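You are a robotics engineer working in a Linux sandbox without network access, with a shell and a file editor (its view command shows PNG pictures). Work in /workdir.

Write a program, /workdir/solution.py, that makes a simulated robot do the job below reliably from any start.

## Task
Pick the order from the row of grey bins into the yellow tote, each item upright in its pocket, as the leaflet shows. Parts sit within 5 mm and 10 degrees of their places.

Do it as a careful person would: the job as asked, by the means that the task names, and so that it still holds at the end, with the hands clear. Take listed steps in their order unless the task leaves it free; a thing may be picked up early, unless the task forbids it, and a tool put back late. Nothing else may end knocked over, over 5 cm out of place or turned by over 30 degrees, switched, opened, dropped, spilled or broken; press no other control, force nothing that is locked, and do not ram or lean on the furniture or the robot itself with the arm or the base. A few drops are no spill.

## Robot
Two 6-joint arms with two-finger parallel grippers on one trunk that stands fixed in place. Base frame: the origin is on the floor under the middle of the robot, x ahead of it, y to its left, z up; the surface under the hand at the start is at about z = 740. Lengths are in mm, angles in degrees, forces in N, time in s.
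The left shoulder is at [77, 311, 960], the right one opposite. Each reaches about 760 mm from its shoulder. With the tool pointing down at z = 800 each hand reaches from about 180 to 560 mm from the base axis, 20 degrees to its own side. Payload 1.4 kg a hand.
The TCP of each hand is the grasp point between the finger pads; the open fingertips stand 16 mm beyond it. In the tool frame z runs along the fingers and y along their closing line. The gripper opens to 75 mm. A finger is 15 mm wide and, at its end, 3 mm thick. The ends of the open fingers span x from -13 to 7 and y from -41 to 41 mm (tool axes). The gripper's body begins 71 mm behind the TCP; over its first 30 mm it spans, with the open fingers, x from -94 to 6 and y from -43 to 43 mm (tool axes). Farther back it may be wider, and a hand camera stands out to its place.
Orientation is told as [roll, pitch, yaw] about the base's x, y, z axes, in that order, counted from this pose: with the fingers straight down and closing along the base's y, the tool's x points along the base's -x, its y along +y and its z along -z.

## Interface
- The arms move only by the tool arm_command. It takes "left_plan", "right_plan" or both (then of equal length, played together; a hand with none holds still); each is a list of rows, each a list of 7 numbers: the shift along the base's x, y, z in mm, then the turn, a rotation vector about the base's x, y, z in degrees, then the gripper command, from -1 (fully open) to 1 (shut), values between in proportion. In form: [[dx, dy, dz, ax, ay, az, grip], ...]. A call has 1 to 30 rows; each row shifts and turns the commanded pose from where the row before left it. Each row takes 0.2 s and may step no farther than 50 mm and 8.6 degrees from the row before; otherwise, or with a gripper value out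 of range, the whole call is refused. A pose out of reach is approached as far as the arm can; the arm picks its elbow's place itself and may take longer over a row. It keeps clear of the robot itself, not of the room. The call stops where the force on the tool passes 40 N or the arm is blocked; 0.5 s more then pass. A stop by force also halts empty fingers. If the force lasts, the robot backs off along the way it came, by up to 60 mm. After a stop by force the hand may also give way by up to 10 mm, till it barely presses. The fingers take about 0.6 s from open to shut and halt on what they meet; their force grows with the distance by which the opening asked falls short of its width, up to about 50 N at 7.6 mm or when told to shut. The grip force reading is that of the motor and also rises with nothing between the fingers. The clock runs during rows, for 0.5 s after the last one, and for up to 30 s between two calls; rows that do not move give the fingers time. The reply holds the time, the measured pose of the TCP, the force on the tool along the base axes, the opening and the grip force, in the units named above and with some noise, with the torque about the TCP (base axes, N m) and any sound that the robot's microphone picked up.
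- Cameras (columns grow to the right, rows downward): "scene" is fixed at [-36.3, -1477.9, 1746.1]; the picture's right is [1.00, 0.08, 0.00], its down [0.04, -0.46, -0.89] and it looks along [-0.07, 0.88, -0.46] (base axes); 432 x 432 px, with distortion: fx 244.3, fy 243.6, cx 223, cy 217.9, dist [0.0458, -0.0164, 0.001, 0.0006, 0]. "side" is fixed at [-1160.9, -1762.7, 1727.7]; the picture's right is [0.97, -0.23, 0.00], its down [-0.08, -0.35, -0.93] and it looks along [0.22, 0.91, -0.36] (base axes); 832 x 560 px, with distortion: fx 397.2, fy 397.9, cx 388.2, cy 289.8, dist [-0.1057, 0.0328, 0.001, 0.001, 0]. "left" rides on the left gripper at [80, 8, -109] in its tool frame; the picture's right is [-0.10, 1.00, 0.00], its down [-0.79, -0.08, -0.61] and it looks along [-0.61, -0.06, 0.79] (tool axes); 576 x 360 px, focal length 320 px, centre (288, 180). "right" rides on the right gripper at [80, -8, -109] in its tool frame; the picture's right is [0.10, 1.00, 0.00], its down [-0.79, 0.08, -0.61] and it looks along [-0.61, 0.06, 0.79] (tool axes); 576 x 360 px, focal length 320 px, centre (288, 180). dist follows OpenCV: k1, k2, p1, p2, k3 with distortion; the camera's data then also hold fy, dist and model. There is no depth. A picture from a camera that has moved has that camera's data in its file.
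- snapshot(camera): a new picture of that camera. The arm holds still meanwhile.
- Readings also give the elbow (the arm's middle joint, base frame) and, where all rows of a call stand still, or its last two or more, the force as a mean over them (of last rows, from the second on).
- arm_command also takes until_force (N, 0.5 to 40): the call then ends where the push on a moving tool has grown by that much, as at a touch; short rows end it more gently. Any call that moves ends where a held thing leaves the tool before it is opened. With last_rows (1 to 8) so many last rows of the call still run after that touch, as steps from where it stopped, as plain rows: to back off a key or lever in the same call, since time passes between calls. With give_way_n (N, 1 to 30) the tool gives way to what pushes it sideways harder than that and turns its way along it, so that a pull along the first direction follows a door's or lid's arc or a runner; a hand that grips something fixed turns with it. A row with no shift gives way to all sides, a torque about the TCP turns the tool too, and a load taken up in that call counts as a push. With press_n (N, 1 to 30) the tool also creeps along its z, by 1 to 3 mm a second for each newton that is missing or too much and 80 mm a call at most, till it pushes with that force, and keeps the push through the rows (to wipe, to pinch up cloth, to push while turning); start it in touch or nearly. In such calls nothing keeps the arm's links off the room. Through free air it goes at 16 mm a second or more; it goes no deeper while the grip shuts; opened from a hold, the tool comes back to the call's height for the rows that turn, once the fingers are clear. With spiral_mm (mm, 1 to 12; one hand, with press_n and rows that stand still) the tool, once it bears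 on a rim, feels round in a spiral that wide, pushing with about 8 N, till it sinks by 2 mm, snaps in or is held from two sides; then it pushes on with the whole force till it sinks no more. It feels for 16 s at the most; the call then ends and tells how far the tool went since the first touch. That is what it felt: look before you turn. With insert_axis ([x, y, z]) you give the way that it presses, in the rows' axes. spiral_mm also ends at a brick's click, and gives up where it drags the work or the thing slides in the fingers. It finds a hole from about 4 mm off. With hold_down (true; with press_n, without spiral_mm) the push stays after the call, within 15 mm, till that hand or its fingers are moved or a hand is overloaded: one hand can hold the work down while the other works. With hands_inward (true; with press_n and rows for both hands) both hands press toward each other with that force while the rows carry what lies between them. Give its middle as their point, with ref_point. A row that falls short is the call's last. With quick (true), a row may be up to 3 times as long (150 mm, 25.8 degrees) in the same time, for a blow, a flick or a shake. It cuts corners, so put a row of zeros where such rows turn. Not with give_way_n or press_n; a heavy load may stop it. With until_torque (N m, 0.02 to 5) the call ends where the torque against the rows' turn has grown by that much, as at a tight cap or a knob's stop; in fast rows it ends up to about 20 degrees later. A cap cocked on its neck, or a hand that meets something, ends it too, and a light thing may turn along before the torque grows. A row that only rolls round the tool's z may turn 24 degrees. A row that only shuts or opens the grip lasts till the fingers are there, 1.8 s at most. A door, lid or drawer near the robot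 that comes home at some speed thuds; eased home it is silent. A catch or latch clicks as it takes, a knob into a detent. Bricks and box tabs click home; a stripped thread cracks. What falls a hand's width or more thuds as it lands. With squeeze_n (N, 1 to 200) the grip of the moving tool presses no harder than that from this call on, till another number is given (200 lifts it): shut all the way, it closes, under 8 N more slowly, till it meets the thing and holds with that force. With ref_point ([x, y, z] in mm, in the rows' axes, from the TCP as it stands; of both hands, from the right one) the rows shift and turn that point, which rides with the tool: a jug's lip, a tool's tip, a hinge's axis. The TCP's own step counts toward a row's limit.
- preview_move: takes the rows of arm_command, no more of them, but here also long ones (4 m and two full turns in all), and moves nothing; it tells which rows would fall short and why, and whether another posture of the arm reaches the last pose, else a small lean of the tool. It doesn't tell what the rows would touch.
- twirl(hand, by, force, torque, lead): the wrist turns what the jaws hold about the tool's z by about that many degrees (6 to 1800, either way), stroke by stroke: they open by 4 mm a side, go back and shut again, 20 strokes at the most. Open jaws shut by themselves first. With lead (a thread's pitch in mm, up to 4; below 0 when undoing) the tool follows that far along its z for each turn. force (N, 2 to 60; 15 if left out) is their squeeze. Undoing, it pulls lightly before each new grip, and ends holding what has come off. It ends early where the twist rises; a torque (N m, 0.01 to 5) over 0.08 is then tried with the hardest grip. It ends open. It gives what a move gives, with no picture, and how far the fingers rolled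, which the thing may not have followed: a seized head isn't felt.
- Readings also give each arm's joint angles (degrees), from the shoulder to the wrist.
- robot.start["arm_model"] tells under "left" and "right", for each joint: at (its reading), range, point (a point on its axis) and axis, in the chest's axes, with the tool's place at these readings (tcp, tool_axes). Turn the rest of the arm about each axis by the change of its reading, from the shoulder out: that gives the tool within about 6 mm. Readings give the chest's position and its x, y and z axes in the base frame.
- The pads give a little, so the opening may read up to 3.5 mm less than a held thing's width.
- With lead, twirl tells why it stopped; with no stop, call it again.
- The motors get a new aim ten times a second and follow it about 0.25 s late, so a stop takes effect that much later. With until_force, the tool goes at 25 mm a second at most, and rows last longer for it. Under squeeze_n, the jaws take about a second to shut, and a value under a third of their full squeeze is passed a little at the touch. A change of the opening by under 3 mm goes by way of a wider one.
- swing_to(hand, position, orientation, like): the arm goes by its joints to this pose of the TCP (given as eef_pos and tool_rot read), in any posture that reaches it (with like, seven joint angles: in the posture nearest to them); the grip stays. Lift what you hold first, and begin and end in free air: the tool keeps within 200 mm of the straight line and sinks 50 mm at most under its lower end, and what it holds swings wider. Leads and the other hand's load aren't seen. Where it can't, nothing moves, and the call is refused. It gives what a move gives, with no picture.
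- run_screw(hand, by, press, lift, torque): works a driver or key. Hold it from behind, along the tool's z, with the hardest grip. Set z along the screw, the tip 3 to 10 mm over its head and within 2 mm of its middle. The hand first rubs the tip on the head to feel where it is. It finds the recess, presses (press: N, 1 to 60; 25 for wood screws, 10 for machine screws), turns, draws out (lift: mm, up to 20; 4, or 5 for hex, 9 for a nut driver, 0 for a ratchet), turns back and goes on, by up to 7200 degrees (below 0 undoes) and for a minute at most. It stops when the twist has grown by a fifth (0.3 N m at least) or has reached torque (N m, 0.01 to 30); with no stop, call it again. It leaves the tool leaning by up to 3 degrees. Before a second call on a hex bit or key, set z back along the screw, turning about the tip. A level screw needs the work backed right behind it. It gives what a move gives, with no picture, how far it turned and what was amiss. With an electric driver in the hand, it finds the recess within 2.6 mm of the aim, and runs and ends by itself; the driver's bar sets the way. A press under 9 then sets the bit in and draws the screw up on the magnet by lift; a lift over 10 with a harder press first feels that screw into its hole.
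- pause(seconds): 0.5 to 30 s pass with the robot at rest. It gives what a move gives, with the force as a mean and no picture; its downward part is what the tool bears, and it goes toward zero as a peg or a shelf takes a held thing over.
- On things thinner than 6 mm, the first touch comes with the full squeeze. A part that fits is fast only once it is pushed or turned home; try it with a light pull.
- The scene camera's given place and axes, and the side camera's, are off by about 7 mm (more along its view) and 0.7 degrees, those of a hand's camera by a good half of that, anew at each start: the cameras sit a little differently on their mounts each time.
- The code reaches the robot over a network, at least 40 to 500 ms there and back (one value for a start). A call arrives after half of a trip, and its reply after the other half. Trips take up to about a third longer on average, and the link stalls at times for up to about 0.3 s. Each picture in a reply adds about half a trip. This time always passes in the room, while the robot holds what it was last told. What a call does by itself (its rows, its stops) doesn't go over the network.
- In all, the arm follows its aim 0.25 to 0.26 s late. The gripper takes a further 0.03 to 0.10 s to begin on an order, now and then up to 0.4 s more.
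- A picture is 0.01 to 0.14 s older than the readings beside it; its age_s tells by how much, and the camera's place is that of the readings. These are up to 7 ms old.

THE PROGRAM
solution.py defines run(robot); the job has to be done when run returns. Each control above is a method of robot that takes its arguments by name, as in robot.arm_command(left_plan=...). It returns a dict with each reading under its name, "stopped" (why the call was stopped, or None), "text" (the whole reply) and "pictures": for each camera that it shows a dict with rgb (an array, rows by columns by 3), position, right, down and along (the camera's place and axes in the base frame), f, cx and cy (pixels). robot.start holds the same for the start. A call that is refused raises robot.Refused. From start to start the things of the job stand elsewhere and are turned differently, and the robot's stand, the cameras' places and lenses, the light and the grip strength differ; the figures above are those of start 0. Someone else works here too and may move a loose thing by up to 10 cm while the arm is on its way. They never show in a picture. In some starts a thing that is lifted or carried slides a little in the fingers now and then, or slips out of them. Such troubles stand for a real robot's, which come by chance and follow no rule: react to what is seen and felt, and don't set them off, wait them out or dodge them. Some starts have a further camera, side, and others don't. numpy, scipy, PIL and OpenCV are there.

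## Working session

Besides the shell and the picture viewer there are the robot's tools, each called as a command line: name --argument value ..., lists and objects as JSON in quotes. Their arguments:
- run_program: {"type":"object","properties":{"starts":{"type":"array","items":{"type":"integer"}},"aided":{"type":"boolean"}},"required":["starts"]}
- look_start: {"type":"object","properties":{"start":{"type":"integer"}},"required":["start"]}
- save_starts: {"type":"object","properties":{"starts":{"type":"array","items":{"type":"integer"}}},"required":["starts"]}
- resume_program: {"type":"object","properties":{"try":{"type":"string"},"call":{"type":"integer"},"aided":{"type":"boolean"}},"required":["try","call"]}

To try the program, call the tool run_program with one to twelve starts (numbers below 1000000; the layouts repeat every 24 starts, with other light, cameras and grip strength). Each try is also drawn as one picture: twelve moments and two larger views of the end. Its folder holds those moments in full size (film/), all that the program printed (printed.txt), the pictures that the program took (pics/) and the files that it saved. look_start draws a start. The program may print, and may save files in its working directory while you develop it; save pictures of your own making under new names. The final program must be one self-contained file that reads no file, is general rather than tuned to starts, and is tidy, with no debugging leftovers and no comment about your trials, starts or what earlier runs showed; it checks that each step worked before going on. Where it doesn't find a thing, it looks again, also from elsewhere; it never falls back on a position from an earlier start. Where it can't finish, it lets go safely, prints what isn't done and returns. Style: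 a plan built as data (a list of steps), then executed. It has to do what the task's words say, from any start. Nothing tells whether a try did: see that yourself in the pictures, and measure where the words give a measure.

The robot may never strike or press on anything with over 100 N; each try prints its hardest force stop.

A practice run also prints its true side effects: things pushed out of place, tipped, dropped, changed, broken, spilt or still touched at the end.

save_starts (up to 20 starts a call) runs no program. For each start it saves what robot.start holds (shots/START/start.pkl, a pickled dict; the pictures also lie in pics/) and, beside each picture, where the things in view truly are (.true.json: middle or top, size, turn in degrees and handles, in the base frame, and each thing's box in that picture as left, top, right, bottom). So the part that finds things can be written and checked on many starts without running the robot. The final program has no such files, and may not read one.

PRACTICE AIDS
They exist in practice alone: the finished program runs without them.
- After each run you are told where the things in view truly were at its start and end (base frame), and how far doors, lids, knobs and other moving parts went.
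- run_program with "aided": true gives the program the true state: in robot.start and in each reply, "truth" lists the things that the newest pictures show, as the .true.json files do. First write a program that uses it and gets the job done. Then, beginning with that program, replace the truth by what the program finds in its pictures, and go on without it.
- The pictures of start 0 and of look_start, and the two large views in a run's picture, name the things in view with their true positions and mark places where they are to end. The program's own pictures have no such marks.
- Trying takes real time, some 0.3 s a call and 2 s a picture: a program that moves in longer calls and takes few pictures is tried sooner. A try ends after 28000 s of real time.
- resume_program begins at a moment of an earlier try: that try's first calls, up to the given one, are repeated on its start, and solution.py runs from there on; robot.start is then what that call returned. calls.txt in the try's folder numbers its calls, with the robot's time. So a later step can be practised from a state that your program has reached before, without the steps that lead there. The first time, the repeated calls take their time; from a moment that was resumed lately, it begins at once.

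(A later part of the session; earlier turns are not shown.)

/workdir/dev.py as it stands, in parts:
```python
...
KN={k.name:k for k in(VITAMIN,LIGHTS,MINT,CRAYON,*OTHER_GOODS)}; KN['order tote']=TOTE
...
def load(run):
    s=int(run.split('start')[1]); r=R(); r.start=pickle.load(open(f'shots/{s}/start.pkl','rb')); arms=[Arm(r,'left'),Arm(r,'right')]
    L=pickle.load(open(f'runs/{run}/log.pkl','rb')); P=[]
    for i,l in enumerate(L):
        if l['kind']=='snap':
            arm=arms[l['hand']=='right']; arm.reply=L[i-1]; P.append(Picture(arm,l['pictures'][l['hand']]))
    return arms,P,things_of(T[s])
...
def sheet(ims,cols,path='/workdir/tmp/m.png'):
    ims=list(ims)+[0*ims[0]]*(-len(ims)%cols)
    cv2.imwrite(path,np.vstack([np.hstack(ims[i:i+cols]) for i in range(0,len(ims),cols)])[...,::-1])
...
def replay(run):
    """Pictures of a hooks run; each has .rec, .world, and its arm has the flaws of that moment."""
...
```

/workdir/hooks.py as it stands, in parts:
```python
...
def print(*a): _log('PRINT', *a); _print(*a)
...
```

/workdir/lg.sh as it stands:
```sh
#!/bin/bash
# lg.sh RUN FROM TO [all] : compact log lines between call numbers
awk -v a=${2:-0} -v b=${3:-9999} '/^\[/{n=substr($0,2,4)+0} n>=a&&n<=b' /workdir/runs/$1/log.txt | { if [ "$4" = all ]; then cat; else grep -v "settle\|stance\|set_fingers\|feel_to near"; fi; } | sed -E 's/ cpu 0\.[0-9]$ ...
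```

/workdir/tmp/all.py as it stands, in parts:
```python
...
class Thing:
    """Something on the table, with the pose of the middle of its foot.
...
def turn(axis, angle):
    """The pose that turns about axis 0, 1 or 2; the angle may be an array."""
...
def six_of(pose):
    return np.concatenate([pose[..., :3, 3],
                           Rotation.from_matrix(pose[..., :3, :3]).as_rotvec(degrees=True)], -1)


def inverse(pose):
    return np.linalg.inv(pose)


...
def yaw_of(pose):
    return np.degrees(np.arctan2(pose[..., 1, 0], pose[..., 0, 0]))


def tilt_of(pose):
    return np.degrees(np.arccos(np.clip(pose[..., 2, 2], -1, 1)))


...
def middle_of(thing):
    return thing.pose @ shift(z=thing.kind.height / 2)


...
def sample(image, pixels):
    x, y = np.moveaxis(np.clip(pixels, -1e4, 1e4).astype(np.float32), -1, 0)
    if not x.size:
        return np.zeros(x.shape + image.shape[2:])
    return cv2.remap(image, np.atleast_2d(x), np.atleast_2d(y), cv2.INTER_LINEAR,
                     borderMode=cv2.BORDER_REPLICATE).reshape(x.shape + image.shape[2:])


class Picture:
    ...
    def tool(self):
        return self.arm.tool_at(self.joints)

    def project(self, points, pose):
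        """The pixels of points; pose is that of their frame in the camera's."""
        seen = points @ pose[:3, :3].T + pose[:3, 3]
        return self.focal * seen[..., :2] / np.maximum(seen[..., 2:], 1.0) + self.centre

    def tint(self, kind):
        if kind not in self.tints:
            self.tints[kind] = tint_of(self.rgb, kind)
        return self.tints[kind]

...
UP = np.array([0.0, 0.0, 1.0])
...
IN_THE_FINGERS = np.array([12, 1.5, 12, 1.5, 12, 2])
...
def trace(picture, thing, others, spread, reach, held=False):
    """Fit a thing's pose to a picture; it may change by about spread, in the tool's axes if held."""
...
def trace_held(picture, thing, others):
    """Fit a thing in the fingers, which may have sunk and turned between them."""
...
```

```bash
cd /workdir && cat > t82.py <<'E'
import re,sys,glob,numpy as np
np.set_printoptions(precision=1,suppress=True,linewidth=200)
n=0
for f in sorted(sum((glob.glob(f'runs/{p}*/log.txt') for p in sys.argv[1:]),[])):
    L=open(f).read().split('\n')
    for i,l in enumerate(L):
        if '] lower_into' in l:
            j=max(k for k in range(i) if 'trace lower_into' in L[k]); b=[x for x in L[:i] if 'bring_over' in x][-1]
            k=[x for x in L[j:i] if 'feel_to' in x]
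            if not k: continue
            hd=float(re.search(r'hd (-?\d+)',b)[1]); c,s=np.cos(np.radians(hd)),np.sin(np.radians(hd)); R=np.array([[c,-s,0],[s,c,0],[0,0,1]])
            ms=[re.search(r'miss \[(.*?)\] \[(.*?)\] F \[(.*?)\]',x) for x in k]
            P=[np.array(m[1].split(),float)@R for m in ms]; Rr=[np.array(m[2].split(),float) for m in ms]; F=[np.array(m[3].split(','),float)@R for m in ms]
            n+=1
            if 'False' in l or P[0][2]>3.2 or max(p[2] for p in P)>6: print(f.split('/')[1][:11],'OK' if 'True' in l else 'NO',re.search(r'rise \S+',b)[0],re.search(r'lean \S+',b)[0],' | '.join(f'{p} {r[1]:.1f} F{ff.round().astype(int)}' for p,r,ff in zip(P,Rr,F)))
print(n)
E
python3 t82.py 026 025
```

```text
025_start12 NO rise 0.0 lean 70 [ 0.2 -0.4  5.4] -0.4 F[-1 -1  0] | [ 2.6  2.2 10.4] -1.7 F[-1 -1  4]
025_start12 NO rise 0.0 lean 70 [-0.3 -0.6  2.8] -0.4 F[-1  0  2] | [1.9 0.5 8.9] -0.8 F[-11  -6   5] | [ 3.5 -0.1 11.5] -1.6 F[-6 -2  9]
026_start24 OK rise 0.0 lean 40 [ 0.8 -0.2  4.3] -0.5 F[1 1 1] | [ 0.4 -0.4  0.9] 0.0 F[0 0 1] | [0.1 0.1 0.8] 0.1 F[-1  0  1]
026_start24 OK rise 0.0 lean 45 [-0.8 -0.1  4.8] -0.2 F[0 0 2] | [ 0.9 -0.2  0.5] -0.1 F[ 1 -1  0] | [-0.2 -0.2  0. ] 0.0 F[0 0 0]
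026_start28 OK rise 0.0 lean 59 [0.9 0.6 6.6] -0.5 F[0 4 4] | [ 1.2 -2.  -0.4] 0.2 F[ 0  0 -1] | [-0.7  0.1  1.1] -0.0 F[0 0 1]
026_start28 OK rise 0.0 lean 45 [0.8 0.3 3.6] -0.3 F[0 0 1] | [ 0.6 -0.7 -0.9] -0.0 F[-1  1  0] | [-1.   0.2  1. ] 0.3 F[-1  0  1]
026_start39 OK rise 0.0 lean 50 [ 1.3 -0.3  5. ] -0.2 F[0 1 0] | [-0.1  0.4 -1.2] 0.1 F[0 0 0] | [-0.6 -0.1  0.6] -0.1 F[0 0 1]
026_start39 OK rise 0.0 lean 35 [-0.2  1.1  3.6] -0.1 F[1 0 0] | [ 0.4 -0.   0.1] 0.0 F[0 0 1] | [ 0.2 -0.4  0.5] 0.1 F[-5  1  2]
026_start39 OK rise 0.0 lean 40 [-1.1 -0.7  3.6] -0.1 F[0 0 1] | [-0.4  0.1  0.4] 0.0 F[-4 -1  0] | [-0.6  0.5  0.6] 0.0 F[0 1 0]
026_start39 OK rise 0.0 lean 24 [ 0.4 -0.8  3.4] -0.4 F[ 1 -2  0] | [0.6 1.2 0.5] 0.0 F[ 1 -1 -1] | [-0.2 -0.2  2.2] -0.0 F[ 1 -4  5]
026_start39 OK rise 0.0 lean 39 [ 1.  -0.6  4.1] -0.3 F[0 0 2] | [-0.3  0.1 -0.6] 0.0 F[ 1 -1  1] | [0.3 0.2 2.9] -0.6 F[ 0 -4  6]
026_start40 OK rise 0.0 lean 45 [ 0.1 -0.7  3.3] -0.0 F[1 2 0] | [-0.3  0.3  0.4] 0.0 F[-1  0  1] | [-0.2 -0.2  0.5] 0.0 F[-1  0  0]
026_start40 OK rise 0.0 lean 46 [ 0.2 -0.1  3.4] -0.2 F[ 2 -2 -1] | [-0.3 -0.4  2.4] -0.1 F[-1  0  1] | [ 0.1  0.5 -1. ] -0.1 F[0 0 1]
026_start40 OK rise 0.0 lean 46 [-0.1 -2.2  4.9] -0.2 F[-3  1  7] | [ 0.1  0.  -3. ] -0.0 F[-2 -1  2] | [0.1 1.2 0.6] -0.1 F[1 1 4]
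026_start40 OK rise 0.0 lean 46 [-1.2  0.7  4.7] 0.0 F[ 2 -1  1] | [0.5 0.3 1.2] 0.0 F[0 0 0] | [-0.1 -0.1 -0.7] 0.0 F[-1  0  1]
026_start40 OK rise 0.0 lean 55 [ 0.2 -0.   6. ] -0.4 F[0 1 1] | [ 0.8  0.2 -0.1] 0.0 F[0 0 1] | [-0.1 -0.4 -0.3] 0.0 F[-4  2  0]
026_start43 OK rise 0.0 lean 40 [ 0.3 -0.5  5.1] 0.1 F[-1  0  0] | [0.5 1.8 0. ] 0.1 F[-1  0  0] | [-0.2 -0.8  1. ] -0.1 F[2 1 5]
026_start43 OK rise 0.0 lean 50 [0.9 0.8 6.4] -0.4 F[1 1 4] | [0.7 1.  1.7] -0.4 F[-3  0 -1] | [-0.  -0.1  0.7] 0.1 F[0 0 1]
026_start43 OK rise 0.0 lean 25 [ 0.3 -0.6  4.3] 0.1 F[0 0 0] | [-1.  -0.7  0.3] -0.1 F[-2  0  0] | [ 0.5  0.9 -0.3] 0.0 F[-1 -1  0]
026_start43 OK rise 0.0 lean 35 [ 0.1 -0.7  5.6] -0.1 F[0 0 1] | [-0.  -0.1 -0.9] 0.1 F[-1  1  1] | [0.3 0.7 0.3] 0.0 F[0 1 0]
026_start43 NO rise 0.0 lean 56 [ 2.7 -1.2  5.8] -0.8 F[-3  0  6] | [ 7.4 -0.2  9.8] -2.6 F[-4  2  8]
026_start43 NO rise 7.0 lean 66 [0.5 0.2 5.9] -1.0 F[-2 -1  5] | [ 6.4 -0.4 10.7] -2.5 F[-4  1  7]
026_start44 OK rise 0.0 lean 40 [ 0.  -0.3  4.8] -0.0 F[0 0 1] | [-0.5  0.  -0.7] 0.0 F[-2  0  1] | [0.2 0.3 1. ] -0.1 F[1 1 4]
026_start44 OK rise 0.0 lean 49 [ 0.2 -0.5  6.3] -0.2 F[0 0 2] | [-0.1  0.3 -0.6] 0.0 F[-1 -1  1] | [-0.2 -0.6 -0.1] -0.3 F[5 3 3]
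026_start44 OK rise 0.0 lean 45 [0.6 0.3 3.8] -0.4 F[ 0 -1  1] | [ 0.1  0.2 -0.1] 0.0 F[0 0 0] | [ 0.  -0.2  1.4] -0.1 F[ 0 -1  4]
026_start44 OK rise 0.0 lean 45 [-0.3 -0.4  4.7] -0.2 F[-6  3  0] | [-0.5 -0.2 -0.1] 0.3 F[0 0 0] | [0.2 0.5 0.2] -0.1 F[1 0 0]
026_start44 NO rise 0.0 lean 65 [ 3.  -0.3  5.7] -1.2 F[-5 -1  6] | [ 7.  -0.  11.8] -2.9 F[-6  0  8]
026_start44 NO rise 14.0 lean 78 [ 1.2 -0.9  5.9] -1.1 F[-5 -3  5] | [ 4.  -0.8 11.3] -2.4 F[-7 -4  9]
026_start46 OK rise 0.0 lean 40 [ 1.  -0.3  4.1] -0.5 F[ 4  0 -1] | [-0.3  0.4  0.5] 0.0 F[0 0 0] | [ 0.3 -0.4  0.3] -0.1 F[1 0 2]
026_start46 OK rise 0.0 lean 55 [-0.5  0.2  4.1] -0.1 F[-2 -1  1] | [-0.3 -0.1  0.5] 0.1 F[0 0 1] | [ 0.7 -0.2  0.2] -0.1 F[1 0 2]
026_start46 NO rise 0.0 lean 71 [0.2 0.4 3. ] -0.5 F[-2  0  5] | [ 5.4 -0.  12.1] -2.7 F[-3  0  6]
026_start46 NO rise 7.0 lean 81 [-0.3 -1.1  4.6] -0.3 F[-4 -2  4] | [ 3.3 -1.2 10.9] -2.0 F[-5 -4  8]
026_start47 OK rise 0.0 lean 34 [-0.1  0.2  3.5] -0.2 F[-2 -1  0] | [ 0.3 -0.4  1.3] -0.1 F[ 0 -1  1] | [ 0.8  0.1 -0.7] -0.1 F[2 1 4]
026_start47 OK rise 0.0 lean 61 [ 1.3 -0.3  6.2] -0.4 F[-4  1  1] | [ 1.  -0.4  1.8] -0.3 F[-9  5  0] | [-0.4 -0.1  2.5] -0.1 F[-2  0  1] | [-0.   0.1  0.4] 0.0 F[-2  0  4]
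026_start57 OK rise 0.0 lean 40 [0.9 0.9 4.6] -0.1 F[ 0 -1  1] | [-0.7 -0.4  0.1] 0.0 F[0 0 1] | [ 0.4 -0.4  0.2] 0.1 F[-1  0  1]
026_start57 NO rise 7.0 lean 67 [1.1 1.7 5.9] -0.4 F[-1  0  5] | [ 1.3 -0.6  9.7] -1.0 F[-7  2  7] | [ 4.  -0.   9.5] -1.7 F[-7  3  9]
026_start57 OK rise 7.0 lean 66 [ 0.2 -0.8  5.6] -0.3 F[-1  0  1] | [-0.4  0.7 -1. ] -0.1 F[ 3 -2  1] | [-0.4  0.  -0.7] 0.2 F[-1  2  1]
026_start57 OK rise 7.0 lean 55 [-0.1  1.   3.7] 0.2 F[-1  0  1] | [-1.1 -0.5 -0.6] 0.1 F[-2  2  0]
026_start57 OK rise 0.0 lean 51 [0.4 0.3 5.5] 0.0 F[0 0 0] | [-0.6 -0.3  0. ] 0.0 F[0 0 2] | [ 0.2 -0.2  0.9] 0.1 F[0 1 1]
026_start57 OK rise 0.0 lean 20 [ 0.8 -0.6  4. ] -0.4 F[1 1 0] | [-0.7 -0.  -1.1] 0.1 F[0 0 0] | [0.6 0.2 0.9] -0.1 F[0 0 0]
026_start57 NO rise 0.0 lean 65 [ 1.2 -0.1  4.8] -0.6 F[-1  2  6] | [4.3 0.3 9.6] -1.7 F[-5 -3 10]
113
```

```bash
cd /workdir && grep -n "SLID" runs/026_start*/log.txt | cut -c1-140; W=190 ./lg.sh 026_start27 300 380 | grep -v "trace find_tote\|refresh"; cat t77.py
```

```text
runs/026_start27/log.txt:200:[312   597]   SLID pic 59 match 0.64 tilt 0 [ 9.1  0.8  0.5 -0.1 -0.4  0.3]
runs/026_start27/log.txt:201:[316   603]   SLID pic 60 match 0.71 tilt 0 [-8.2 -0.4 -0.8  0.3  1.1 -0.6]
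runs/026_start27/log.txt:204:[322   612]   SLID pic 62 match 0.64 tilt 0 [ 7.1  0.2  0.9 -0.4 -1.3  0.1]
runs/026_start40/log.txt:200:[321   508]   SLID pic 59 match 0.46 tilt 1 [ 14.8   3.3  -2.1   2.8 -14.4  -0.3]
runs/026_start43/log.txt:122:[210   366]   SLID pic 43 match 0.93 tilt 5 [ 4.9  0.2 -8.1  0.3 -4.1  0.2]
runs/026_start43/log.txt:283:[416   755]   SLID pic 79 match 0.73 tilt 2 [  0.2 -16.8   2.2 -11.7  -0.2   2.3]
runs/026_start43/log.txt:294:[435   782]   SLID pic 83 match 0.74 tilt 2 [ -0.6 -11.4   1.9  -7.    0.3  -0.9]
runs/026_start44/log.txt:214:[340   554]   SLID pic 62 match 0.59 tilt 1 [-15.2  -0.    2.3   0.2  13.4  -0.4]
runs/026_start44/log.txt:225:[358   582]   SLID pic 66 match 0.64 tilt 1 [-10.1  -0.4   0.6  -0.5   7.8   0.1]
runs/026_start46/log.txt:227:[388   589]   SLID pic 77 match 0.80 tilt 1 [-14.8   0.1   0.7   0.1  10.9  -0.5]
runs/026_start57/log.txt:122:[263   399]   SLID pic 57 match 0.75 tilt 0 [ 2.   0.8 -7.9  0.3 -2.1  0.2]
[302 579] trace aim_at pic 57 mint ti match 0.98 n 54 change [-0.2 -1.6 2. 0. -0. -1.1] at [339.2 97.5 746.]
[309 591] held pic 58 match 0.73 tilt 1 [1.1 0.6 -0.6 0.5 1.2 -0.5]
[312 597] SLID pic 59 match 0.64 tilt 0 [9.1 0.8 0.5 -0.1 -0.4 0.3]
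[316 603] SLID pic 60 match 0.71 tilt 0 [-8.2 -0.4 -0.8 0.3 1.1 -0.6]
[319 606] held pic 61 match 0.73 tilt 1 [-0. 0.1 0. 0.2 -0. -0.4]
[322 612] SLID pic 62 match 0.64 tilt 0 [7.1 0.2 0.9 -0.4 -1.3 0.1]
[326 618] held pic 63 match 0.74 tilt 0 [-6.7 -0.3 -0.6 0.3 0.9 -0.6]
[329 624] held pic 64 match 0.61 tilt 0 [4.2 0.4 0.5 0.1 -1. 0.2]
[329 624] bring_over 3 1 0 cost 0.2 open 53.0 rise 0.0 [527.6 234.5 821.4] hd -11 lean 60 clear [12.8] room 46.8 cpu 6.0
[329 624] trace lower_into pic 64 tote match 0.00 n 0 change [0. 0. 0. 0. -0. -0.] at [575.9 163.4 740.3]
[333 634] lower_into True
[334 635] insert True cpu 6.1
[338 641] trace sits_right pic 65 mint ti match 0.83 n 67 change [-2.9 0.7 -0.8 0.3 1. -1.3] at [532.5 234.4 745.6]
[338 641] fill ========= crayon box 1
[338 641] choose_thing cra(345,-178,148|0.95) (1, -1)
[342 649] find_again cra(346,-178,147|0.95) [345.8 -178.1 790.] [0. 0. 10.]
[342 649] choose_grip (1, -1) left Grip(lean=30, depth=18, quarter=0, short=0.0) True
[347 664] trace aim_at pic 67 crayon match 0.77 n 53 change [0.4 -2.4 -1.2 0. -0.1 0.4] at [346.2 -180.5 742.8]
[357 691] held pic 68 match 0.95 tilt 4 [-2.2 0.1 3.2 0.2 -0.6 -0.1]
[360 697] held pic 69 match 0.95 tilt 1 [-1.2 0.1 2.6 0.3 -0.8 -0.4]
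[360 697] bring_over 3 1 0 cost 0.8 open 37.0 rise 0.0 [531.3 92.6 818.7] hd -91 lean 30 clear [27.3] room 20.5
[360 697] trace lower_into pic 69 tote match 0.92 n 45 change [1.1 -2.5 1.1 -0.1 -0. -0.1] at [577.3 160.9 741.1]
[366 708] lower_into True
[367 710] insert True
[373 730] trace sits_right pic 70 crayon match 0.92 n 99 change [-0.8 -1.4 0.3 -0.1 -0.5 0.3] at [531.4 97.1 747.1]
[373 730] fill ========= crayon box 2
[373 730] choose_thing cra(411,-360,121|0.94) (2, -1)
[377 737] find_again cra(412,-360,122|0.94) [411.6 -360.4 786.] [0. 0. 10.]
[377 737] choose_grip (2, -1) right Grip(lean=40, depth=32, quarter=0, short=0.0) True
# t77.py RUN pics: in-hand fits
from dev import *
g=replay(sys.argv[1]); ims=[]
for n in map(int,sys.argv[2:]):
    p=g(n); k,h=p.rec['hold']; t=Thing(KN[k],p.tool@inverse(h)); f=trace_held(p,t,p.world)
    tr=[x for x in p.rec['truth'] if x['name']==k]; tr=min(tr,key=lambda x:np.linalg.norm(np.array(x['centre'])-middle_of(t)[:3,3]))
    print(n,f'{f.match:.2f}','known',middle_of(t)[:3,3]-tr['centre'],round(float(tilt_of(t.pose))),'fit',middle_of(Thing(t.kind,f.pose))[:3,3]-tr['centre'],round(float(tilt_of(f.pose))),'true tilt',tr['tilt'])
    ims.append(show(p,t,p.world,f,True,330))
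sheet(ims,4)
```

```bash
cd /workdir && python3 t77.py 026_start27 58 59 60 62 && cp tmp/m.png tmp/m1.png && python3 t77.py 026_start40 58 59 60 61 && python3 -c "
import cv2,numpy as np
cv2.imwrite('tmp/m.png',np.vstack([cv2.imread('tmp/m1.png'),cv2.imread('tmp/m.png')]))"
```

```text
58 0.72 known [-4.3 -0.2  1.2] 1 fit [-2.3 -0.3  0.5] 2 true tilt 1
59 0.62 known [-2.2  1.1  1.7] 0 fit [6.9 0.  2.5] 1 true tilt 1
60 0.71 known [5.3 0.1 1.5] 0 fit [-2.2  1.   0.9] 0 true tilt 0
62 0.64 known [-1.6 -1.3  0.6] 0 fit [ 5.8 -2.1  1.6] 2 true tilt 1
58 0.51 known [-3.8  2.2  0. ] 2 fit [-3.3  4.6  1. ] 2 true tilt 2
59 0.49 known [-2.3  2.8  0. ] 1 fit [-1.4  7.2 -3.6] 15 true tilt 1
60 0.25 known [-1.2  1.   0.5] 0 fit [-0.   6.4 -0.4] 3 true tilt 0Traceback (most recent call last):
  File "/workdir/t77.py", line 5, in <module>
    p=g(n); k,h=p.rec['hold']; t=Thing(KN[k],p.tool@inverse(h)); f=trace_held(p,t,p.world)
            ^^^
TypeError: cannot unpack non-iterable NoneType object
```

View /workdir/tmp/m.png

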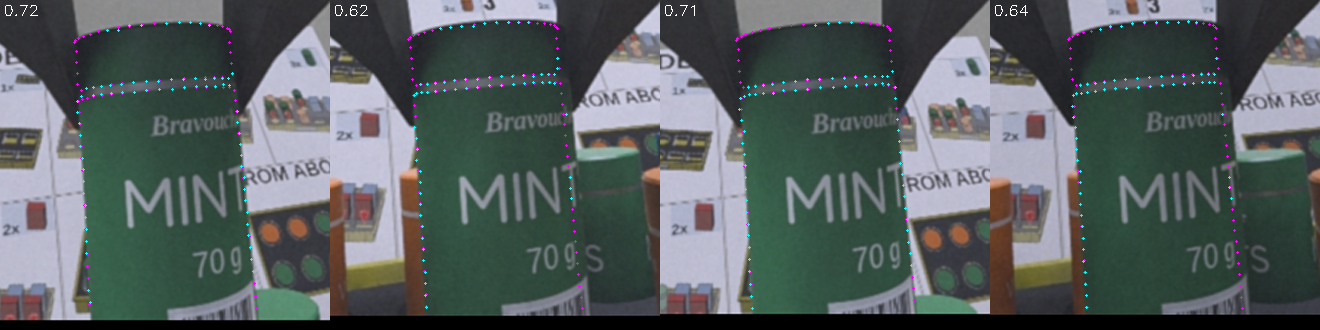

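```bash
cd /workdir && cat t78.py; ls runs | tr '\n' ' '
```

```text
# in-hand fit vs truth over runs
from dev import *
import dev
rows=[]
for run in sorted(r.split('/')[1] for a in sys.argv[1:] for r in glob.glob(f'runs/{a}_*/rec.pkl')):
    g=replay(run)
    for rec in g.d['rec']:
        if not rec['hold'] or not any(f[0]=='check_load' for f in rec['fits']): continue
        p=g(rec['n']); k,h=rec['hold']; t=Thing(KN[k],p.tool@inverse(h)); f=trace_held(p,t,p.world)
        tr=[x for x in rec['truth'] if x['name']==k]
        if not tr: continue
        tr=min(tr,key=lambda x:np.linalg.norm(np.array(x['centre'])-middle_of(t)[:3,3]))
        e=lambda P:(np.linalg.norm(middle_of(Thing(t.kind,P))[:3,3]-tr['centre']),abs(tilt_of(P)-tr['tilt']))
        rows.append((run,rec['n'],k,180-tilt_of(h),f.match,*e(t.pose),*e(f.pose)))
for k in sorted({r[2] for r in rows}):
    a=np.array([r[3:] for r in rows if r[2]==k]); print(k,len(a),'match q',np.quantile(a[:,1],[0,.05,.25,.5]).round(2)*100,'fit err q50/95/max',np.quantile(a[:,4],[.5,.95,1]),np.quantile(a[:,5],[.5,.95,1]))
for r in rows:
    if r[4]<.65 or r[7]>6 or r[8]>3.5: print(r[0],r[1],r[2][:4],f'lean {r[3]:.0f} m {r[4]:.2f}',np.array(r[5:]))
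002_start1 003_start0 005_start0 005_start18 005_start4 006_start0 007_start0 008_start1 008_start10 008_start13 008_start17 008_start2 008_start3 008_start6 008_start8 009_start18 010_start0 011_start0 011_start5 012_start0 012_start18 012_start3 013_start0 014_start0 015_start0 015_start10 015_start13 015_start21 015_start3 015_start4 015_start5 015_start6 016_start17 016_start4 016_start5 016_start8 017_start5 018_start5 019_start5 020_start5 021_start1 021_start17 021_start5 021_start8 022_start1 022_start12 022_start26 022_start31 022_start33 022_start35 022_start38 022_start5 023_start12 024_start12 025_start12 026_start24 026_start27 026_start28 026_start39 026_start40 026_start43 026_start44 026_start46 026_start47 026_start57 
```

```bash
cd /workdir && cat > t83.py <<'E'
# in-hand: free fit vs 'still' fit; collects supports and true errors
from dev import *
rows=[]
sup=lambda f: f.match*len(f.sighting.points) if f.sighting else 0.
for run in sorted(r.split('/')[1] for a in sys.argv[1:] for r in glob.glob(f'runs/{a}_*/rec.pkl')):
    g=replay(run)
    for rec in g.d['rec']:
        if not rec['hold'] or not any(f[0]=='check_load' for f in rec['fits']): continue
        p=g(rec['n']); k,h=rec['hold']; t=Thing(KN[k],p.tool@inverse(h)); f=trace_held(p,t,p.world)
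        s=[trace(p,t,p.world,IN_THE_FINGERS*np.array([1/d,.5,1/d,.5,1/d,.5]),4,held=True) for d in (15,30,60)]
        tr=[x for x in rec['truth'] if x['name']==k]
        if not tr: continue
        tr=min(tr,key=lambda x:np.linalg.norm(np.array(x['centre'])-middle_of(t)[:3,3])); F=turn(2,yaw_of(p.tool@turn(1,180)))[:3,:3]
        e=lambda P:(*((middle_of(Thing(t.kind,P))[:3,3]-tr['centre'])@F),tilt_of(P)-tr['tilt'])
        ch=lambda P:np.linalg.norm(six_of(inverse(t.pose)@P).reshape(2,3),axis=1)
        rows.append(dict(run=run,n=rec['n'],k=k,lean=180-tilt_of(h),e0=e(t.pose),e=[e(x.pose) for x in (f,*s)],m=[x.match for x in (f,*s)],s=[sup(x) for x in (f,*s)],c=[ch(x.pose) for x in (f,*s)]))
pickle.dump(rows,open('tmp/held.pkl','wb')); print(len(rows))
E
time python3 t83.py 022 026 && python3 - <<'E'
import pickle,numpy as np
np.set_printoptions(precision=2,suppress=True,linewidth=200)
R=pickle.load(open('/workdir/tmp/held.pkl','rb'))
for r in R:
    if r['c'][0][0]>5.5 or r['c'][0][1]>4.5: print(r['run'],r['n'],r['k'][:4],f"lean {r['lean']:.0f}",'chg',r['c'][0].round(0),'prior err',np.round(r['e0'],0),'fit err',np.round(r['e'][0],0),'m',np.array(r['m']),'ratio',np.array(r['s'][1:])/r['s'][0])
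q=[r for r in R if r['c'][0][0]<7 and r['c'][0][1]<6]
e0=np.array([r['e0'] for r in q]); e=np.array([r['e'] for r in q]); rms=lambda a:np.sqrt((a**2).mean(0))
print('prior',rms(e0)); print(rms(e)); print('third',rms(e0+(e[:,0]-e0)/3),'half',rms(e0+(e[:,0]-e0)/2)); print(np.quantile([np.array(r['s'][1:])/max(r['s'][0],1) for r in q],[.02,.1,.5],axis=0))
E
```

```text
407
022_start1 59 fair lean 50 chg [18.  7.] prior err [ -0.   4.  15. -10.] fit err [ 1.  4. -3. -3.] m [0.81 0.35 0.23 0.23] ratio [0.29 0.1  0.1 ]
022_start1 60 fair lean 40 chg [6. 2.] prior err [ 5.  0. -1.  0.] fit err [0. 1. 0. 2.] m [0.92 0.85 0.54 0.62] ratio [0.84 0.34 0.46]
022_start1 81 mint lean 40 chg [6. 3.] prior err [ 7.  3. -3. -1.] fit err [0. 3. 1. 2.] m [0.62 0.52 0.37 0.26] ratio [0.71 0.36 0.17]
022_start1 89 cray lean 40 chg [10.  7.] prior err [ 0.  0.  7. -7.] fit err [ 2.  0.  0. -1.] m [0.87 0.52 0.48 0.32] ratio [0.36 0.3  0.14]
022_start12 66 mint lean 60 chg [6. 1.] prior err [ 8.  0. -1. -0.] fit err [4. 0. 0. 1.] m [0.81 0.77 0.67 0.27] ratio [0.9  0.68 0.11]
022_start26 72 cray lean 50 chg [8. 4.] prior err [8. 0. 3. 0.] fit err [3. 1. 0. 1.] m [0.81 0.63 0.59 0.54] ratio [0.62 0.56 0.47]
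022_start26 73 cray lean 52 chg [8. 2.] prior err [ 8.  1.  1. -0.] fit err [ 2.  1. -0.  1.] m [0.89 0.61 0.46 0.43] ratio [0.47 0.28 0.25]
022_start31 56 mint lean 42 chg [8. 7.] prior err [10.  1. -5. -5.] fit err [-0.  1.  1.  0.] m [0.82 0.54 0.49 0.45] ratio [0.43 0.36 0.31]
022_start31 57 mint lean 42 chg [8. 6.] prior err [11.  2. -6. -7.] fit err [-0.  3. -1. -0.] m [0.8  0.57 0.56 0.55] ratio [0.51 0.49 0.47]
022_start31 58 mint lean 42 chg [33. 23.] prior err [ 17.  -1.  -5. -19.] fit err [ 1. -1.  0.  4.] m [0.62 0.3  0.28 0.27] ratio [0.2  0.18 0.17]
022_start31 59 mint lean 42 chg [33. 23.] prior err [ 17.  -1.  -5. -20.] fit err [ 2. -1. -0.  4.] m [0.6  0.3  0.29 0.3 ] ratio [0.23 0.2  0.22]
022_start33 33 vita lean 65 chg [6. 1.] prior err [ 7.  1.  2. -0.] fit err [ 2.  1. -0.  1.] m [0.89 0.74 0.69 0.7 ] ratio [0.7  0.62 0.63]
022_start33 34 vita lean 65 chg [6. 2.] prior err [ 5.  2. -1.  0.] fit err [ 1.  2. -3.  3.] m [0.87 0.74 0.71 0.69] ratio [0.73 0.68 0.64]
022_start38 50 mint lean 60 chg [7. 3.] prior err [ 4. -4.  1. -1.] fit err [-0. -4. -1.  2.] m [0.82 0.73 0.69 0.71] ratio [0.82 0.74 0.76]
022_start38 68 cray lean 50 chg [30. 19.] prior err [ 13.  -0.  -5. -19.] fit err [-1. -0.  0. -0.] m [0.65 0.41 0.33 0.32] ratio [0.41 0.26 0.24]
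022_start38 69 cray lean 68 chg [6. 1.] prior err [ 4. -0.  1.  1.] fit err [-1. -1. -2.  1.] m [0.54 0.34 0.35 0.23] ratio [0.41 0.44 0.2 ]
022_start38 71 cray lean 68 chg [17.  8.] prior err [  6.  -1. -34.  -1.] fit err [ -5.  -2. -38.   7.] m [0.64 0.51 0.49 0.49] ratio [0.66 0.6  0.6 ]
022_start38 72 cray lean 69 chg [9. 3.] prior err [  5.   1. -36.  -1.] fit err [ -1.   0. -38.   2.] m [0.7  0.53 0.51 0.53] ratio [0.6  0.55 0.6 ]
022_start5 59 mint lean 41 chg [8. 6.] prior err [13. -2. -6. -5.] fit err [ 2. -2. -1. -1.] m [0.72 0.52 0.44 0.45] ratio [0.53 0.37 0.39]
022_start5 60 mint lean 41 chg [8. 5.] prior err [11. -2. -7. -7.] fit err [ 1. -1. -3. -2.] m [0.78 0.5  0.51 0.5 ] ratio [0.41 0.44 0.41]
026_start27 59 mint lean 60 chg [10.  1.] prior err [-2.  1.  2. -1.] fit err [7. 1. 3. 0.] m [0.62 0.59 0.54 0.55] ratio [0.85 0.72 0.75]
026_start27 60 mint lean 60 chg [8. 1.] prior err [5. 1. 2. 0.] fit err [-2.  1.  1.  0.] m [0.71 0.61 0.62 0.62] ratio [0.75 0.77 0.77]
026_start27 62 mint lean 61 chg [9. 2.] prior err [-1. -2.  1. -1.] fit err [ 6. -1.  2.  1.] m [0.64 0.64 0.64 0.63] ratio [0.97 0.95 0.92]
026_start27 63 mint lean 60 chg [7. 1.] prior err [ 4. -1.  2.  0.] fit err [-3. -1.  1.  1.] m [0.71 0.59 0.62 0.62] ratio [0.71 0.77 0.77]
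026_start28 63 mint lean 15 chg [6. 1.] prior err [ 1. -0.  3.  0.] fit err [ 4. -1. -2. -0.] m [0.67 0.61 0.6  0.52] ratio [0.84 0.8  0.62]
026_start40 59 mint lean 55 chg [15. 14.] prior err [ 2.  3.  0. -0.] fit err [ 6.  4. -4. 14.] m [0.49 0.32 0.26 0.29] ratio [0.54 0.34 0.42]
026_start43 43 fair lean 10 chg [10.  4.] prior err [-2.  1.  5. -2.] fit err [-0.  1. -4.  0.] m [0.95 0.35 0.36 0.34] ratio [0.14 0.14 0.13]
026_start43 56 mint lean 50 chg [7. 2.] prior err [-1.  3.  6.  0.] fit err [ 0.  3. -1.  2.] m [0.75 0.28 0.27 0.26] ratio [0.15 0.14 0.13]
026_start43 79 cray lean 56 chg [15. 10.] prior err [  7.   3.  -1. -10.] fit err [-1.  3.  1. -1.] m [0.73 0.43 0.19 0.27] ratio [0.36 0.07 0.14]
026_start43 83 cray lean 67 chg [12.  7.] prior err [ 4.  2. -1. -8.] fit err [-1.  2.  1. -1.] m [0.74 0.54 0.2  0.25] ratio [0.53 0.07 0.11]
026_start44 62 mint lean 65 chg [15. 13.] prior err [  3.  -1.   1. -14.] fit err [-2. -1.  3. -1.] m [0.58 0.34 0.2  0.19] ratio [0.34 0.12 0.11]
026_start44 66 mint lean 78 chg [10.  8.] prior err [ 2. -1.  1. -7.] fit err [-2. -1.  1.  1.] m [0.64 0.43 0.4  0.24] ratio [0.46 0.4  0.15]
026_start46 77 mint lean 71 chg [15. 11.] prior err [ 6. -2.  1. -8.] fit err [-1. -1.  1.  3.] m [0.82 0.42 0.31 0.29] ratio [0.27 0.14 0.12]
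026_start46 81 mint lean 81 chg [6. 4.] prior err [ 1.  1. -1. -2.] fit err [-1.  1.  0.  2.] m [0.85 0.81 0.79 0.34] ratio [0.9  0.87 0.16]
026_start57 57 fair lean 68 chg [8. 2.] prior err [ 1.  2.  8. -3.] fit err [ 1.  3.  0. -1.] m [0.78 0.42 0.32 0.38] ratio [0.32 0.18 0.25]
prior [3.13 1.62 1.66 0.77]
[[1.97 1.61 1.2  0.96]
 [2.33 1.62 1.38 0.77]
 [2.81 1.62 1.44 0.77]
 [3.07 1.64 1.59 0.74]]
third [2.58 1.61 1.34 0.67] half [2.34 1.61 1.23 0.69]
[[0.57 0.28 0.11]
 [0.82 0.52 0.25]
 [0.99 0.95 0.77]]
real	3m30.034s
user	3m10.043s
sys	0m0.540s
```

```bash
cd /workdir && python3 - <<'E'
import pickle,numpy as np
R=pickle.load(open('/workdir/tmp/held.pkl','rb'))
for r in R:
    if r['m'][0]<.56: print(r['run'],r['n'],r['k'][:4],f"lean {r['lean']:.0f} m {r['m'][0]:.2f}",end=' | ')
E
python3 t77.py 026_start40 58 59 60 64
```

```text
022_start35 69 mint lean 55 m 0.56 | 022_start35 70 mint lean 55 m 0.42 | 022_start38 69 cray lean 68 m 0.54 | 022_start38 70 cray lean 69 m 0.52 | 026_start24 62 mint lean 65 m 0.45 | 026_start24 63 mint lean 65 m 0.46 | 026_start39 28 vita lean 50 m 0.45 | 026_start40 58 mint lean 55 m 0.51 | 026_start40 59 mint lean 55 m 0.49 | 026_start44 60 mint lean 65 m 0.50 | 026_start44 64 mint lean 78 m 0.54 | 026_start44 73 mint lean 50 m 0.51 | 58 0.51 known [-3.8  2.2  0. ] 2 fit [-3.3  4.6  1. ] 2 true tilt 2
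59 0.49 known [-2.3  2.8  0. ] 1 fit [-1.4  7.2 -3.6] 15 true tilt 1
60 0.25 known [-1.2  1.   0.5] 0 fit [-0.   6.4 -0.4] 3 true tilt 0
64 0.95 known [-1.8  1.1  0.5] 3 fit [-0.6  1.3  0.1] 3 true tilt 3
```

View /workdir/tmp/m.png

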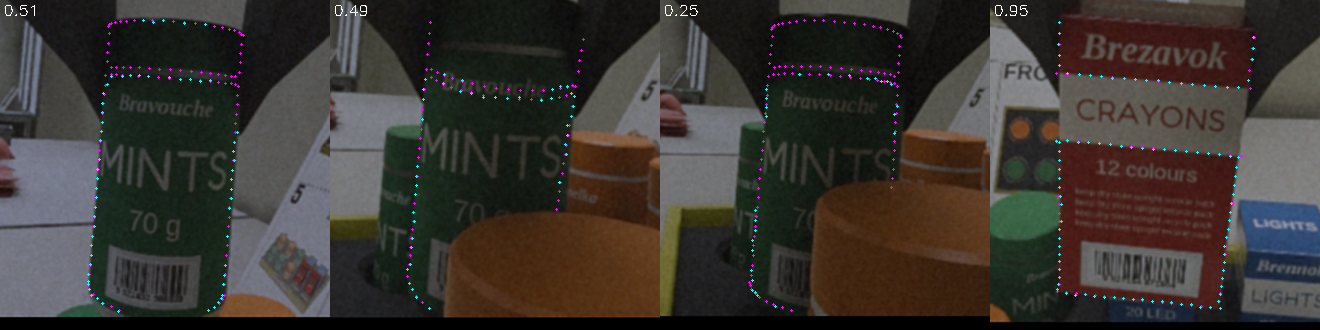

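```bash
cd /workdir && cat > t84.py <<'E'
from dev import *
ims=[]
for run,n in (('026_start40',58),('026_start40',59),('026_start24',62),('026_start44',60),('022_start35',70),('026_start39',28)):
    g=replay(run); p=g(n); k,h=p.rec['hold']; t=Thing(KN[k],p.tool@inverse(h)); v=inverse(p.camera)@t.pose; eye=inverse(v)[:3,3]; d=eye*(1,1,0); d=22*d/np.linalg.norm(d)
    px=p.project(d+np.array([82,78,75,71.3,68,50,30.])[:,None]*UP,v)
    print(run,n,'q90',np.quantile(p.rgb.mean(2),.9).round(),sample(p.rgb,px).round().astype(int).tolist(),sample(p.tint(t.kind),px))
    T_=p.tint(t.kind); a=np.clip(p.rgb*2,0,255).astype('u1'); b=np.repeat(np.clip(np.sqrt(T_)*45,0,255).astype('u1')[...,None],3,2)
    ims.append(np.vstack([a[::-1,::-1][60:,170:390],b[::-1,::-1][60:,170:390]]))
sheet(ims,6)
E
python3 t84.py
```

```text
026_start40 58 q90 94.0 [[15, 19, 12], [16, 22, 15], [17, 23, 18], [21, 25, 21], [16, 25, 19], [53, 55, 53], [17, 26, 17]] [0.  5.4 4.6 3.3 7.3 1.7 7.4]
026_start40 59 q90 93.0 [[15, 20, 16], [16, 19, 14], [15, 19, 16], [24, 26, 21], [17, 23, 18], [42, 42, 36], [43, 28, 14]] [3.6 0.1 3.3 0.  5.3 0.  0. ]
026_start24 62 q90 160.0 [[30, 34, 39], [31, 36, 41], [32, 38, 41], [35, 38, 43], [32, 40, 42], [39, 57, 53], [42, 61, 54]] [ 0.   0.   0.   0.   0.  14.9 16.2]
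026_start44 60 q90 116.0 [[29, 33, 36], [29, 34, 36], [30, 35, 37], [60, 62, 68], [35, 47, 45], [47, 60, 56], [42, 59, 53]] [ 0.   0.   0.   0.  10.1 11.  15.1]
022_start35 70 q90 137.0 [[28, 30, 31], [27, 30, 30], [29, 32, 30], [28, 32, 30], [29, 35, 31], [51, 54, 52], [34, 43, 37]] [1.6 2.3 2.5 3.6 5.  2.9 8. ]
026_start39 28 q90 141.0 [[39, 32, 35], [44, 34, 35], [56, 40, 38], [66, 64, 69], [65, 44, 37], [80, 51, 36], [83, 54, 35]] [ 0.   0.   0.1  0.  10.7 37.3 41.9]
```

View /workdir/tmp/m.png

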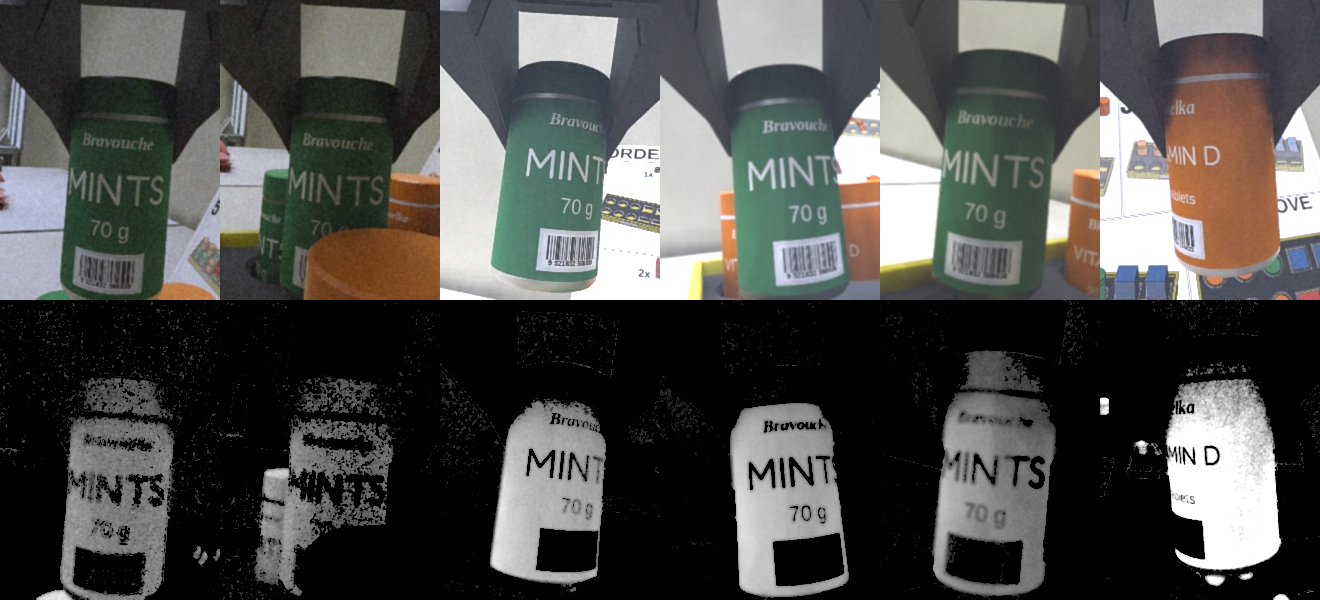

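```bash
cd /workdir && cat > t85.py <<'E'
# hue slack: in-hand fits
import dev
from dev import *
def mk(slack):
    def tint_of(rgb, kind):
        hue, tolerance = np.radians(kind.hue, dtype=np.float32)
        a = rgb[..., 0] - (rgb[..., 1] + rgb[..., 2]) / 2
        b = (rgb[..., 1] - rgb[..., 2]) * 0.866
        along, across = a * np.cos(hue) + b * np.sin(hue), abs(b * np.cos(hue) - a * np.sin(hue))
        return np.maximum(along - 4 * np.maximum(across - np.tan(tolerance) * abs(along) - slack, 0), 0)
    return tint_of
S=[float(x) for x in sys.argv[1].split(',')]; rows=[]
for run in sorted(r.split('/')[1] for a in sys.argv[2:] for r in glob.glob(f'runs/{a}_*/rec.pkl')):
    g=replay(run)
    for rec in g.d['rec']:
        if not rec['hold'] or not any(f[0]=='check_load' for f in rec['fits']): continue
        p=g(rec['n']); k,h=rec['hold']; t=Thing(KN[k],p.tool@inverse(h)); tr=[x for x in rec['truth'] if x['name']==k]
        if not tr: continue
        tr=min(tr,key=lambda x:np.linalg.norm(np.array(x['centre'])-middle_of(t)[:3,3])); F=turn(2,yaw_of(p.tool@turn(1,180)))[:3,:3]
        if np.linalg.norm(np.array(tr['centre'])-middle_of(t)[:3,3])>30: continue
        o=[]
        for s in S:
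            dev.tint_of=mk(s); p.tints={}; f=trace_held(p,t,p.world)
            o.append((f.match,*((middle_of(Thing(t.kind,f.pose))[:3,3]-tr['centre'])@F),tilt_of(f.pose)-tr['tilt']))
        rows.append((run,rec['n'],k,np.array(o)))
np.set_printoptions(precision=2)
for k in sorted({r[2] for r in rows}):
    a=np.array([r[3] for r in rows if r[2]==k])
    for i,s in enumerate(S): print(k[:5],len(a),'slack',s,'match',np.quantile(a[:,i,0],[0,.05,.25,.5]),'mean',a[:,i,1:].mean(0),'rms',np.sqrt((a[:,i,1:]**2).mean(0)),'max',abs(a[:,i,1:]).max(0).round())
E
(python3 t85.py 0,3,6 026 > tmp/a.txt & python3 t85.py 0,3,6 022 > tmp/b.txt; wait); cat tmp/a.txt tmp/b.txt
```

```text
crayo 52 slack 0.0 match [0.58 0.66 0.82 0.92] mean [0.25 0.51 0.16 0.31] rms [1.15 1.74 1.25 0.83] max [3. 4. 3. 2.]
crayo 52 slack 3.0 match [0.64 0.78 0.84 0.92] mean [0.2  0.52 0.07 0.21] rms [1.31 1.76 1.22 0.7 ] max [4. 4. 4. 2.]
crayo 52 slack 6.0 match [0.65 0.78 0.89 0.93] mean [0.09 0.51 0.1  0.15] rms [1.23 1.74 1.13 0.61] max [3. 4. 3. 1.]
fairy 49 slack 0.0 match [0.66 0.73 0.82 0.9 ] mean [ 1.12  0.14 -0.07  0.43] rms [1.68 1.46 1.44 1.14] max [4. 4. 5. 3.]
fairy 49 slack 3.0 match [0.65 0.72 0.8  0.89] mean [1.19 0.2  0.   0.64] rms [1.81 1.46 1.5  1.11] max [5. 4. 5. 3.]
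fairy 49 slack 6.0 match [0.65 0.71 0.81 0.9 ] mean [1.19 0.18 0.02 0.7 ] rms [1.81 1.46 1.5  1.16] max [5. 4. 5. 3.]
mint  78 slack 0.0 match [0.45 0.51 0.67 0.75] mean [0.37 0.41 0.24 0.61] rms [2.7  1.65 1.46 1.91] max [ 7.  5.  4. 14.]
mint  78 slack 3.0 match [0.38 0.56 0.67 0.73] mean [-0.    0.36  0.31  0.34] rms [2.55 1.63 1.48 1.03] max [9. 5. 7. 3.]
mint  78 slack 6.0 match [0.33 0.52 0.66 0.72] mean [-0.11  0.36  0.49  0.38] rms [2.47 1.61 1.45 1.01] max [9. 5. 7. 3.]
vitam 60 slack 0.0 match [0.45 0.67 0.78 0.83] mean [ 0.01 -0.54  0.51  0.29] rms [1.54 1.28 1.03 0.66] max [5. 3. 3. 2.]
vitam 60 slack 3.0 match [0.57 0.73 0.82 0.86] mean [-0.29 -0.52  0.67  0.42] rms [1.51 1.28 1.12 0.75] max [5. 3. 3. 2.]
vitam 60 slack 6.0 match [0.6  0.73 0.82 0.86] mean [-0.31 -0.53  0.68  0.42] rms [1.51 1.28 1.12 0.72] max [4. 3. 3. 2.]
crayo 36 slack 0.0 match [0.52 0.62 0.81 0.92] mean [0.62 1.04 0.04 0.13] rms [1.35 1.73 0.96 0.89] max [3. 3. 2. 3.]
crayo 36 slack 3.0 match [0.61 0.71 0.84 0.91] mean [0.5  1.04 0.05 0.16] rms [1.28 1.73 1.   0.68] max [3. 3. 2. 2.]
crayo 36 slack 6.0 match [0.64 0.72 0.86 0.93] mean [0.45 1.04 0.06 0.14] rms [1.21 1.72 0.99 0.68] max [3. 3. 2. 2.]
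fairy 33 slack 0.0 match [0.74 0.77 0.86 0.9 ] mean [ 1.37  0.51 -0.08  0.11] rms [2.81 1.89 1.22 1.12] max [10.  5.  3.  3.]
fairy 33 slack 3.0 match [0.74 0.76 0.83 0.87] mean [1.37 0.43 0.05 0.58] rms [2.63 1.82 1.3  1.44] max [9. 5. 3. 4.]
fairy 33 slack 6.0 match [0.75 0.76 0.82 0.87] mean [1.35 0.44 0.03 0.55] rms [2.58 1.81 1.26 1.41] max [8. 5. 3. 4.]
mint  49 slack 0.0 match [0.42 0.59 0.7  0.75] mean [ 1.34  0.76 -0.29  0.41] rms [2.1  1.92 1.27 1.35] max [6. 4. 3. 4.]
mint  49 slack 3.0 match [0.44 0.52 0.69 0.75] mean [ 0.94  0.78 -0.04  0.32] rms [1.89 1.92 1.04 0.99] max [6. 4. 2. 3.]
mint  49 slack 6.0 match [0.43 0.5  0.71 0.76] mean [0.8  0.78 0.02 0.19] rms [1.87 1.92 1.   0.89] max [7. 4. 2. 3.]
vitam 48 slack 0.0 match [0.57 0.65 0.73 0.75] mean [ 0.9  -0.37 -0.16  0.13] rms [2.06 1.42 0.93 0.83] max [7. 4. 3. 3.]
vitam 48 slack 3.0 match [0.66 0.72 0.77 0.82] mean [ 0.51 -0.36 -0.    0.38] rms [1.78 1.41 0.89 0.79] max [7. 4. 3. 3.]
vitam 48 slack 6.0 match [0.66 0.72 0.79 0.81] mean [ 0.38 -0.36  0.05  0.48] rms [1.72 1.41 0.9  0.81] max [7. 4. 3. 3.]
```

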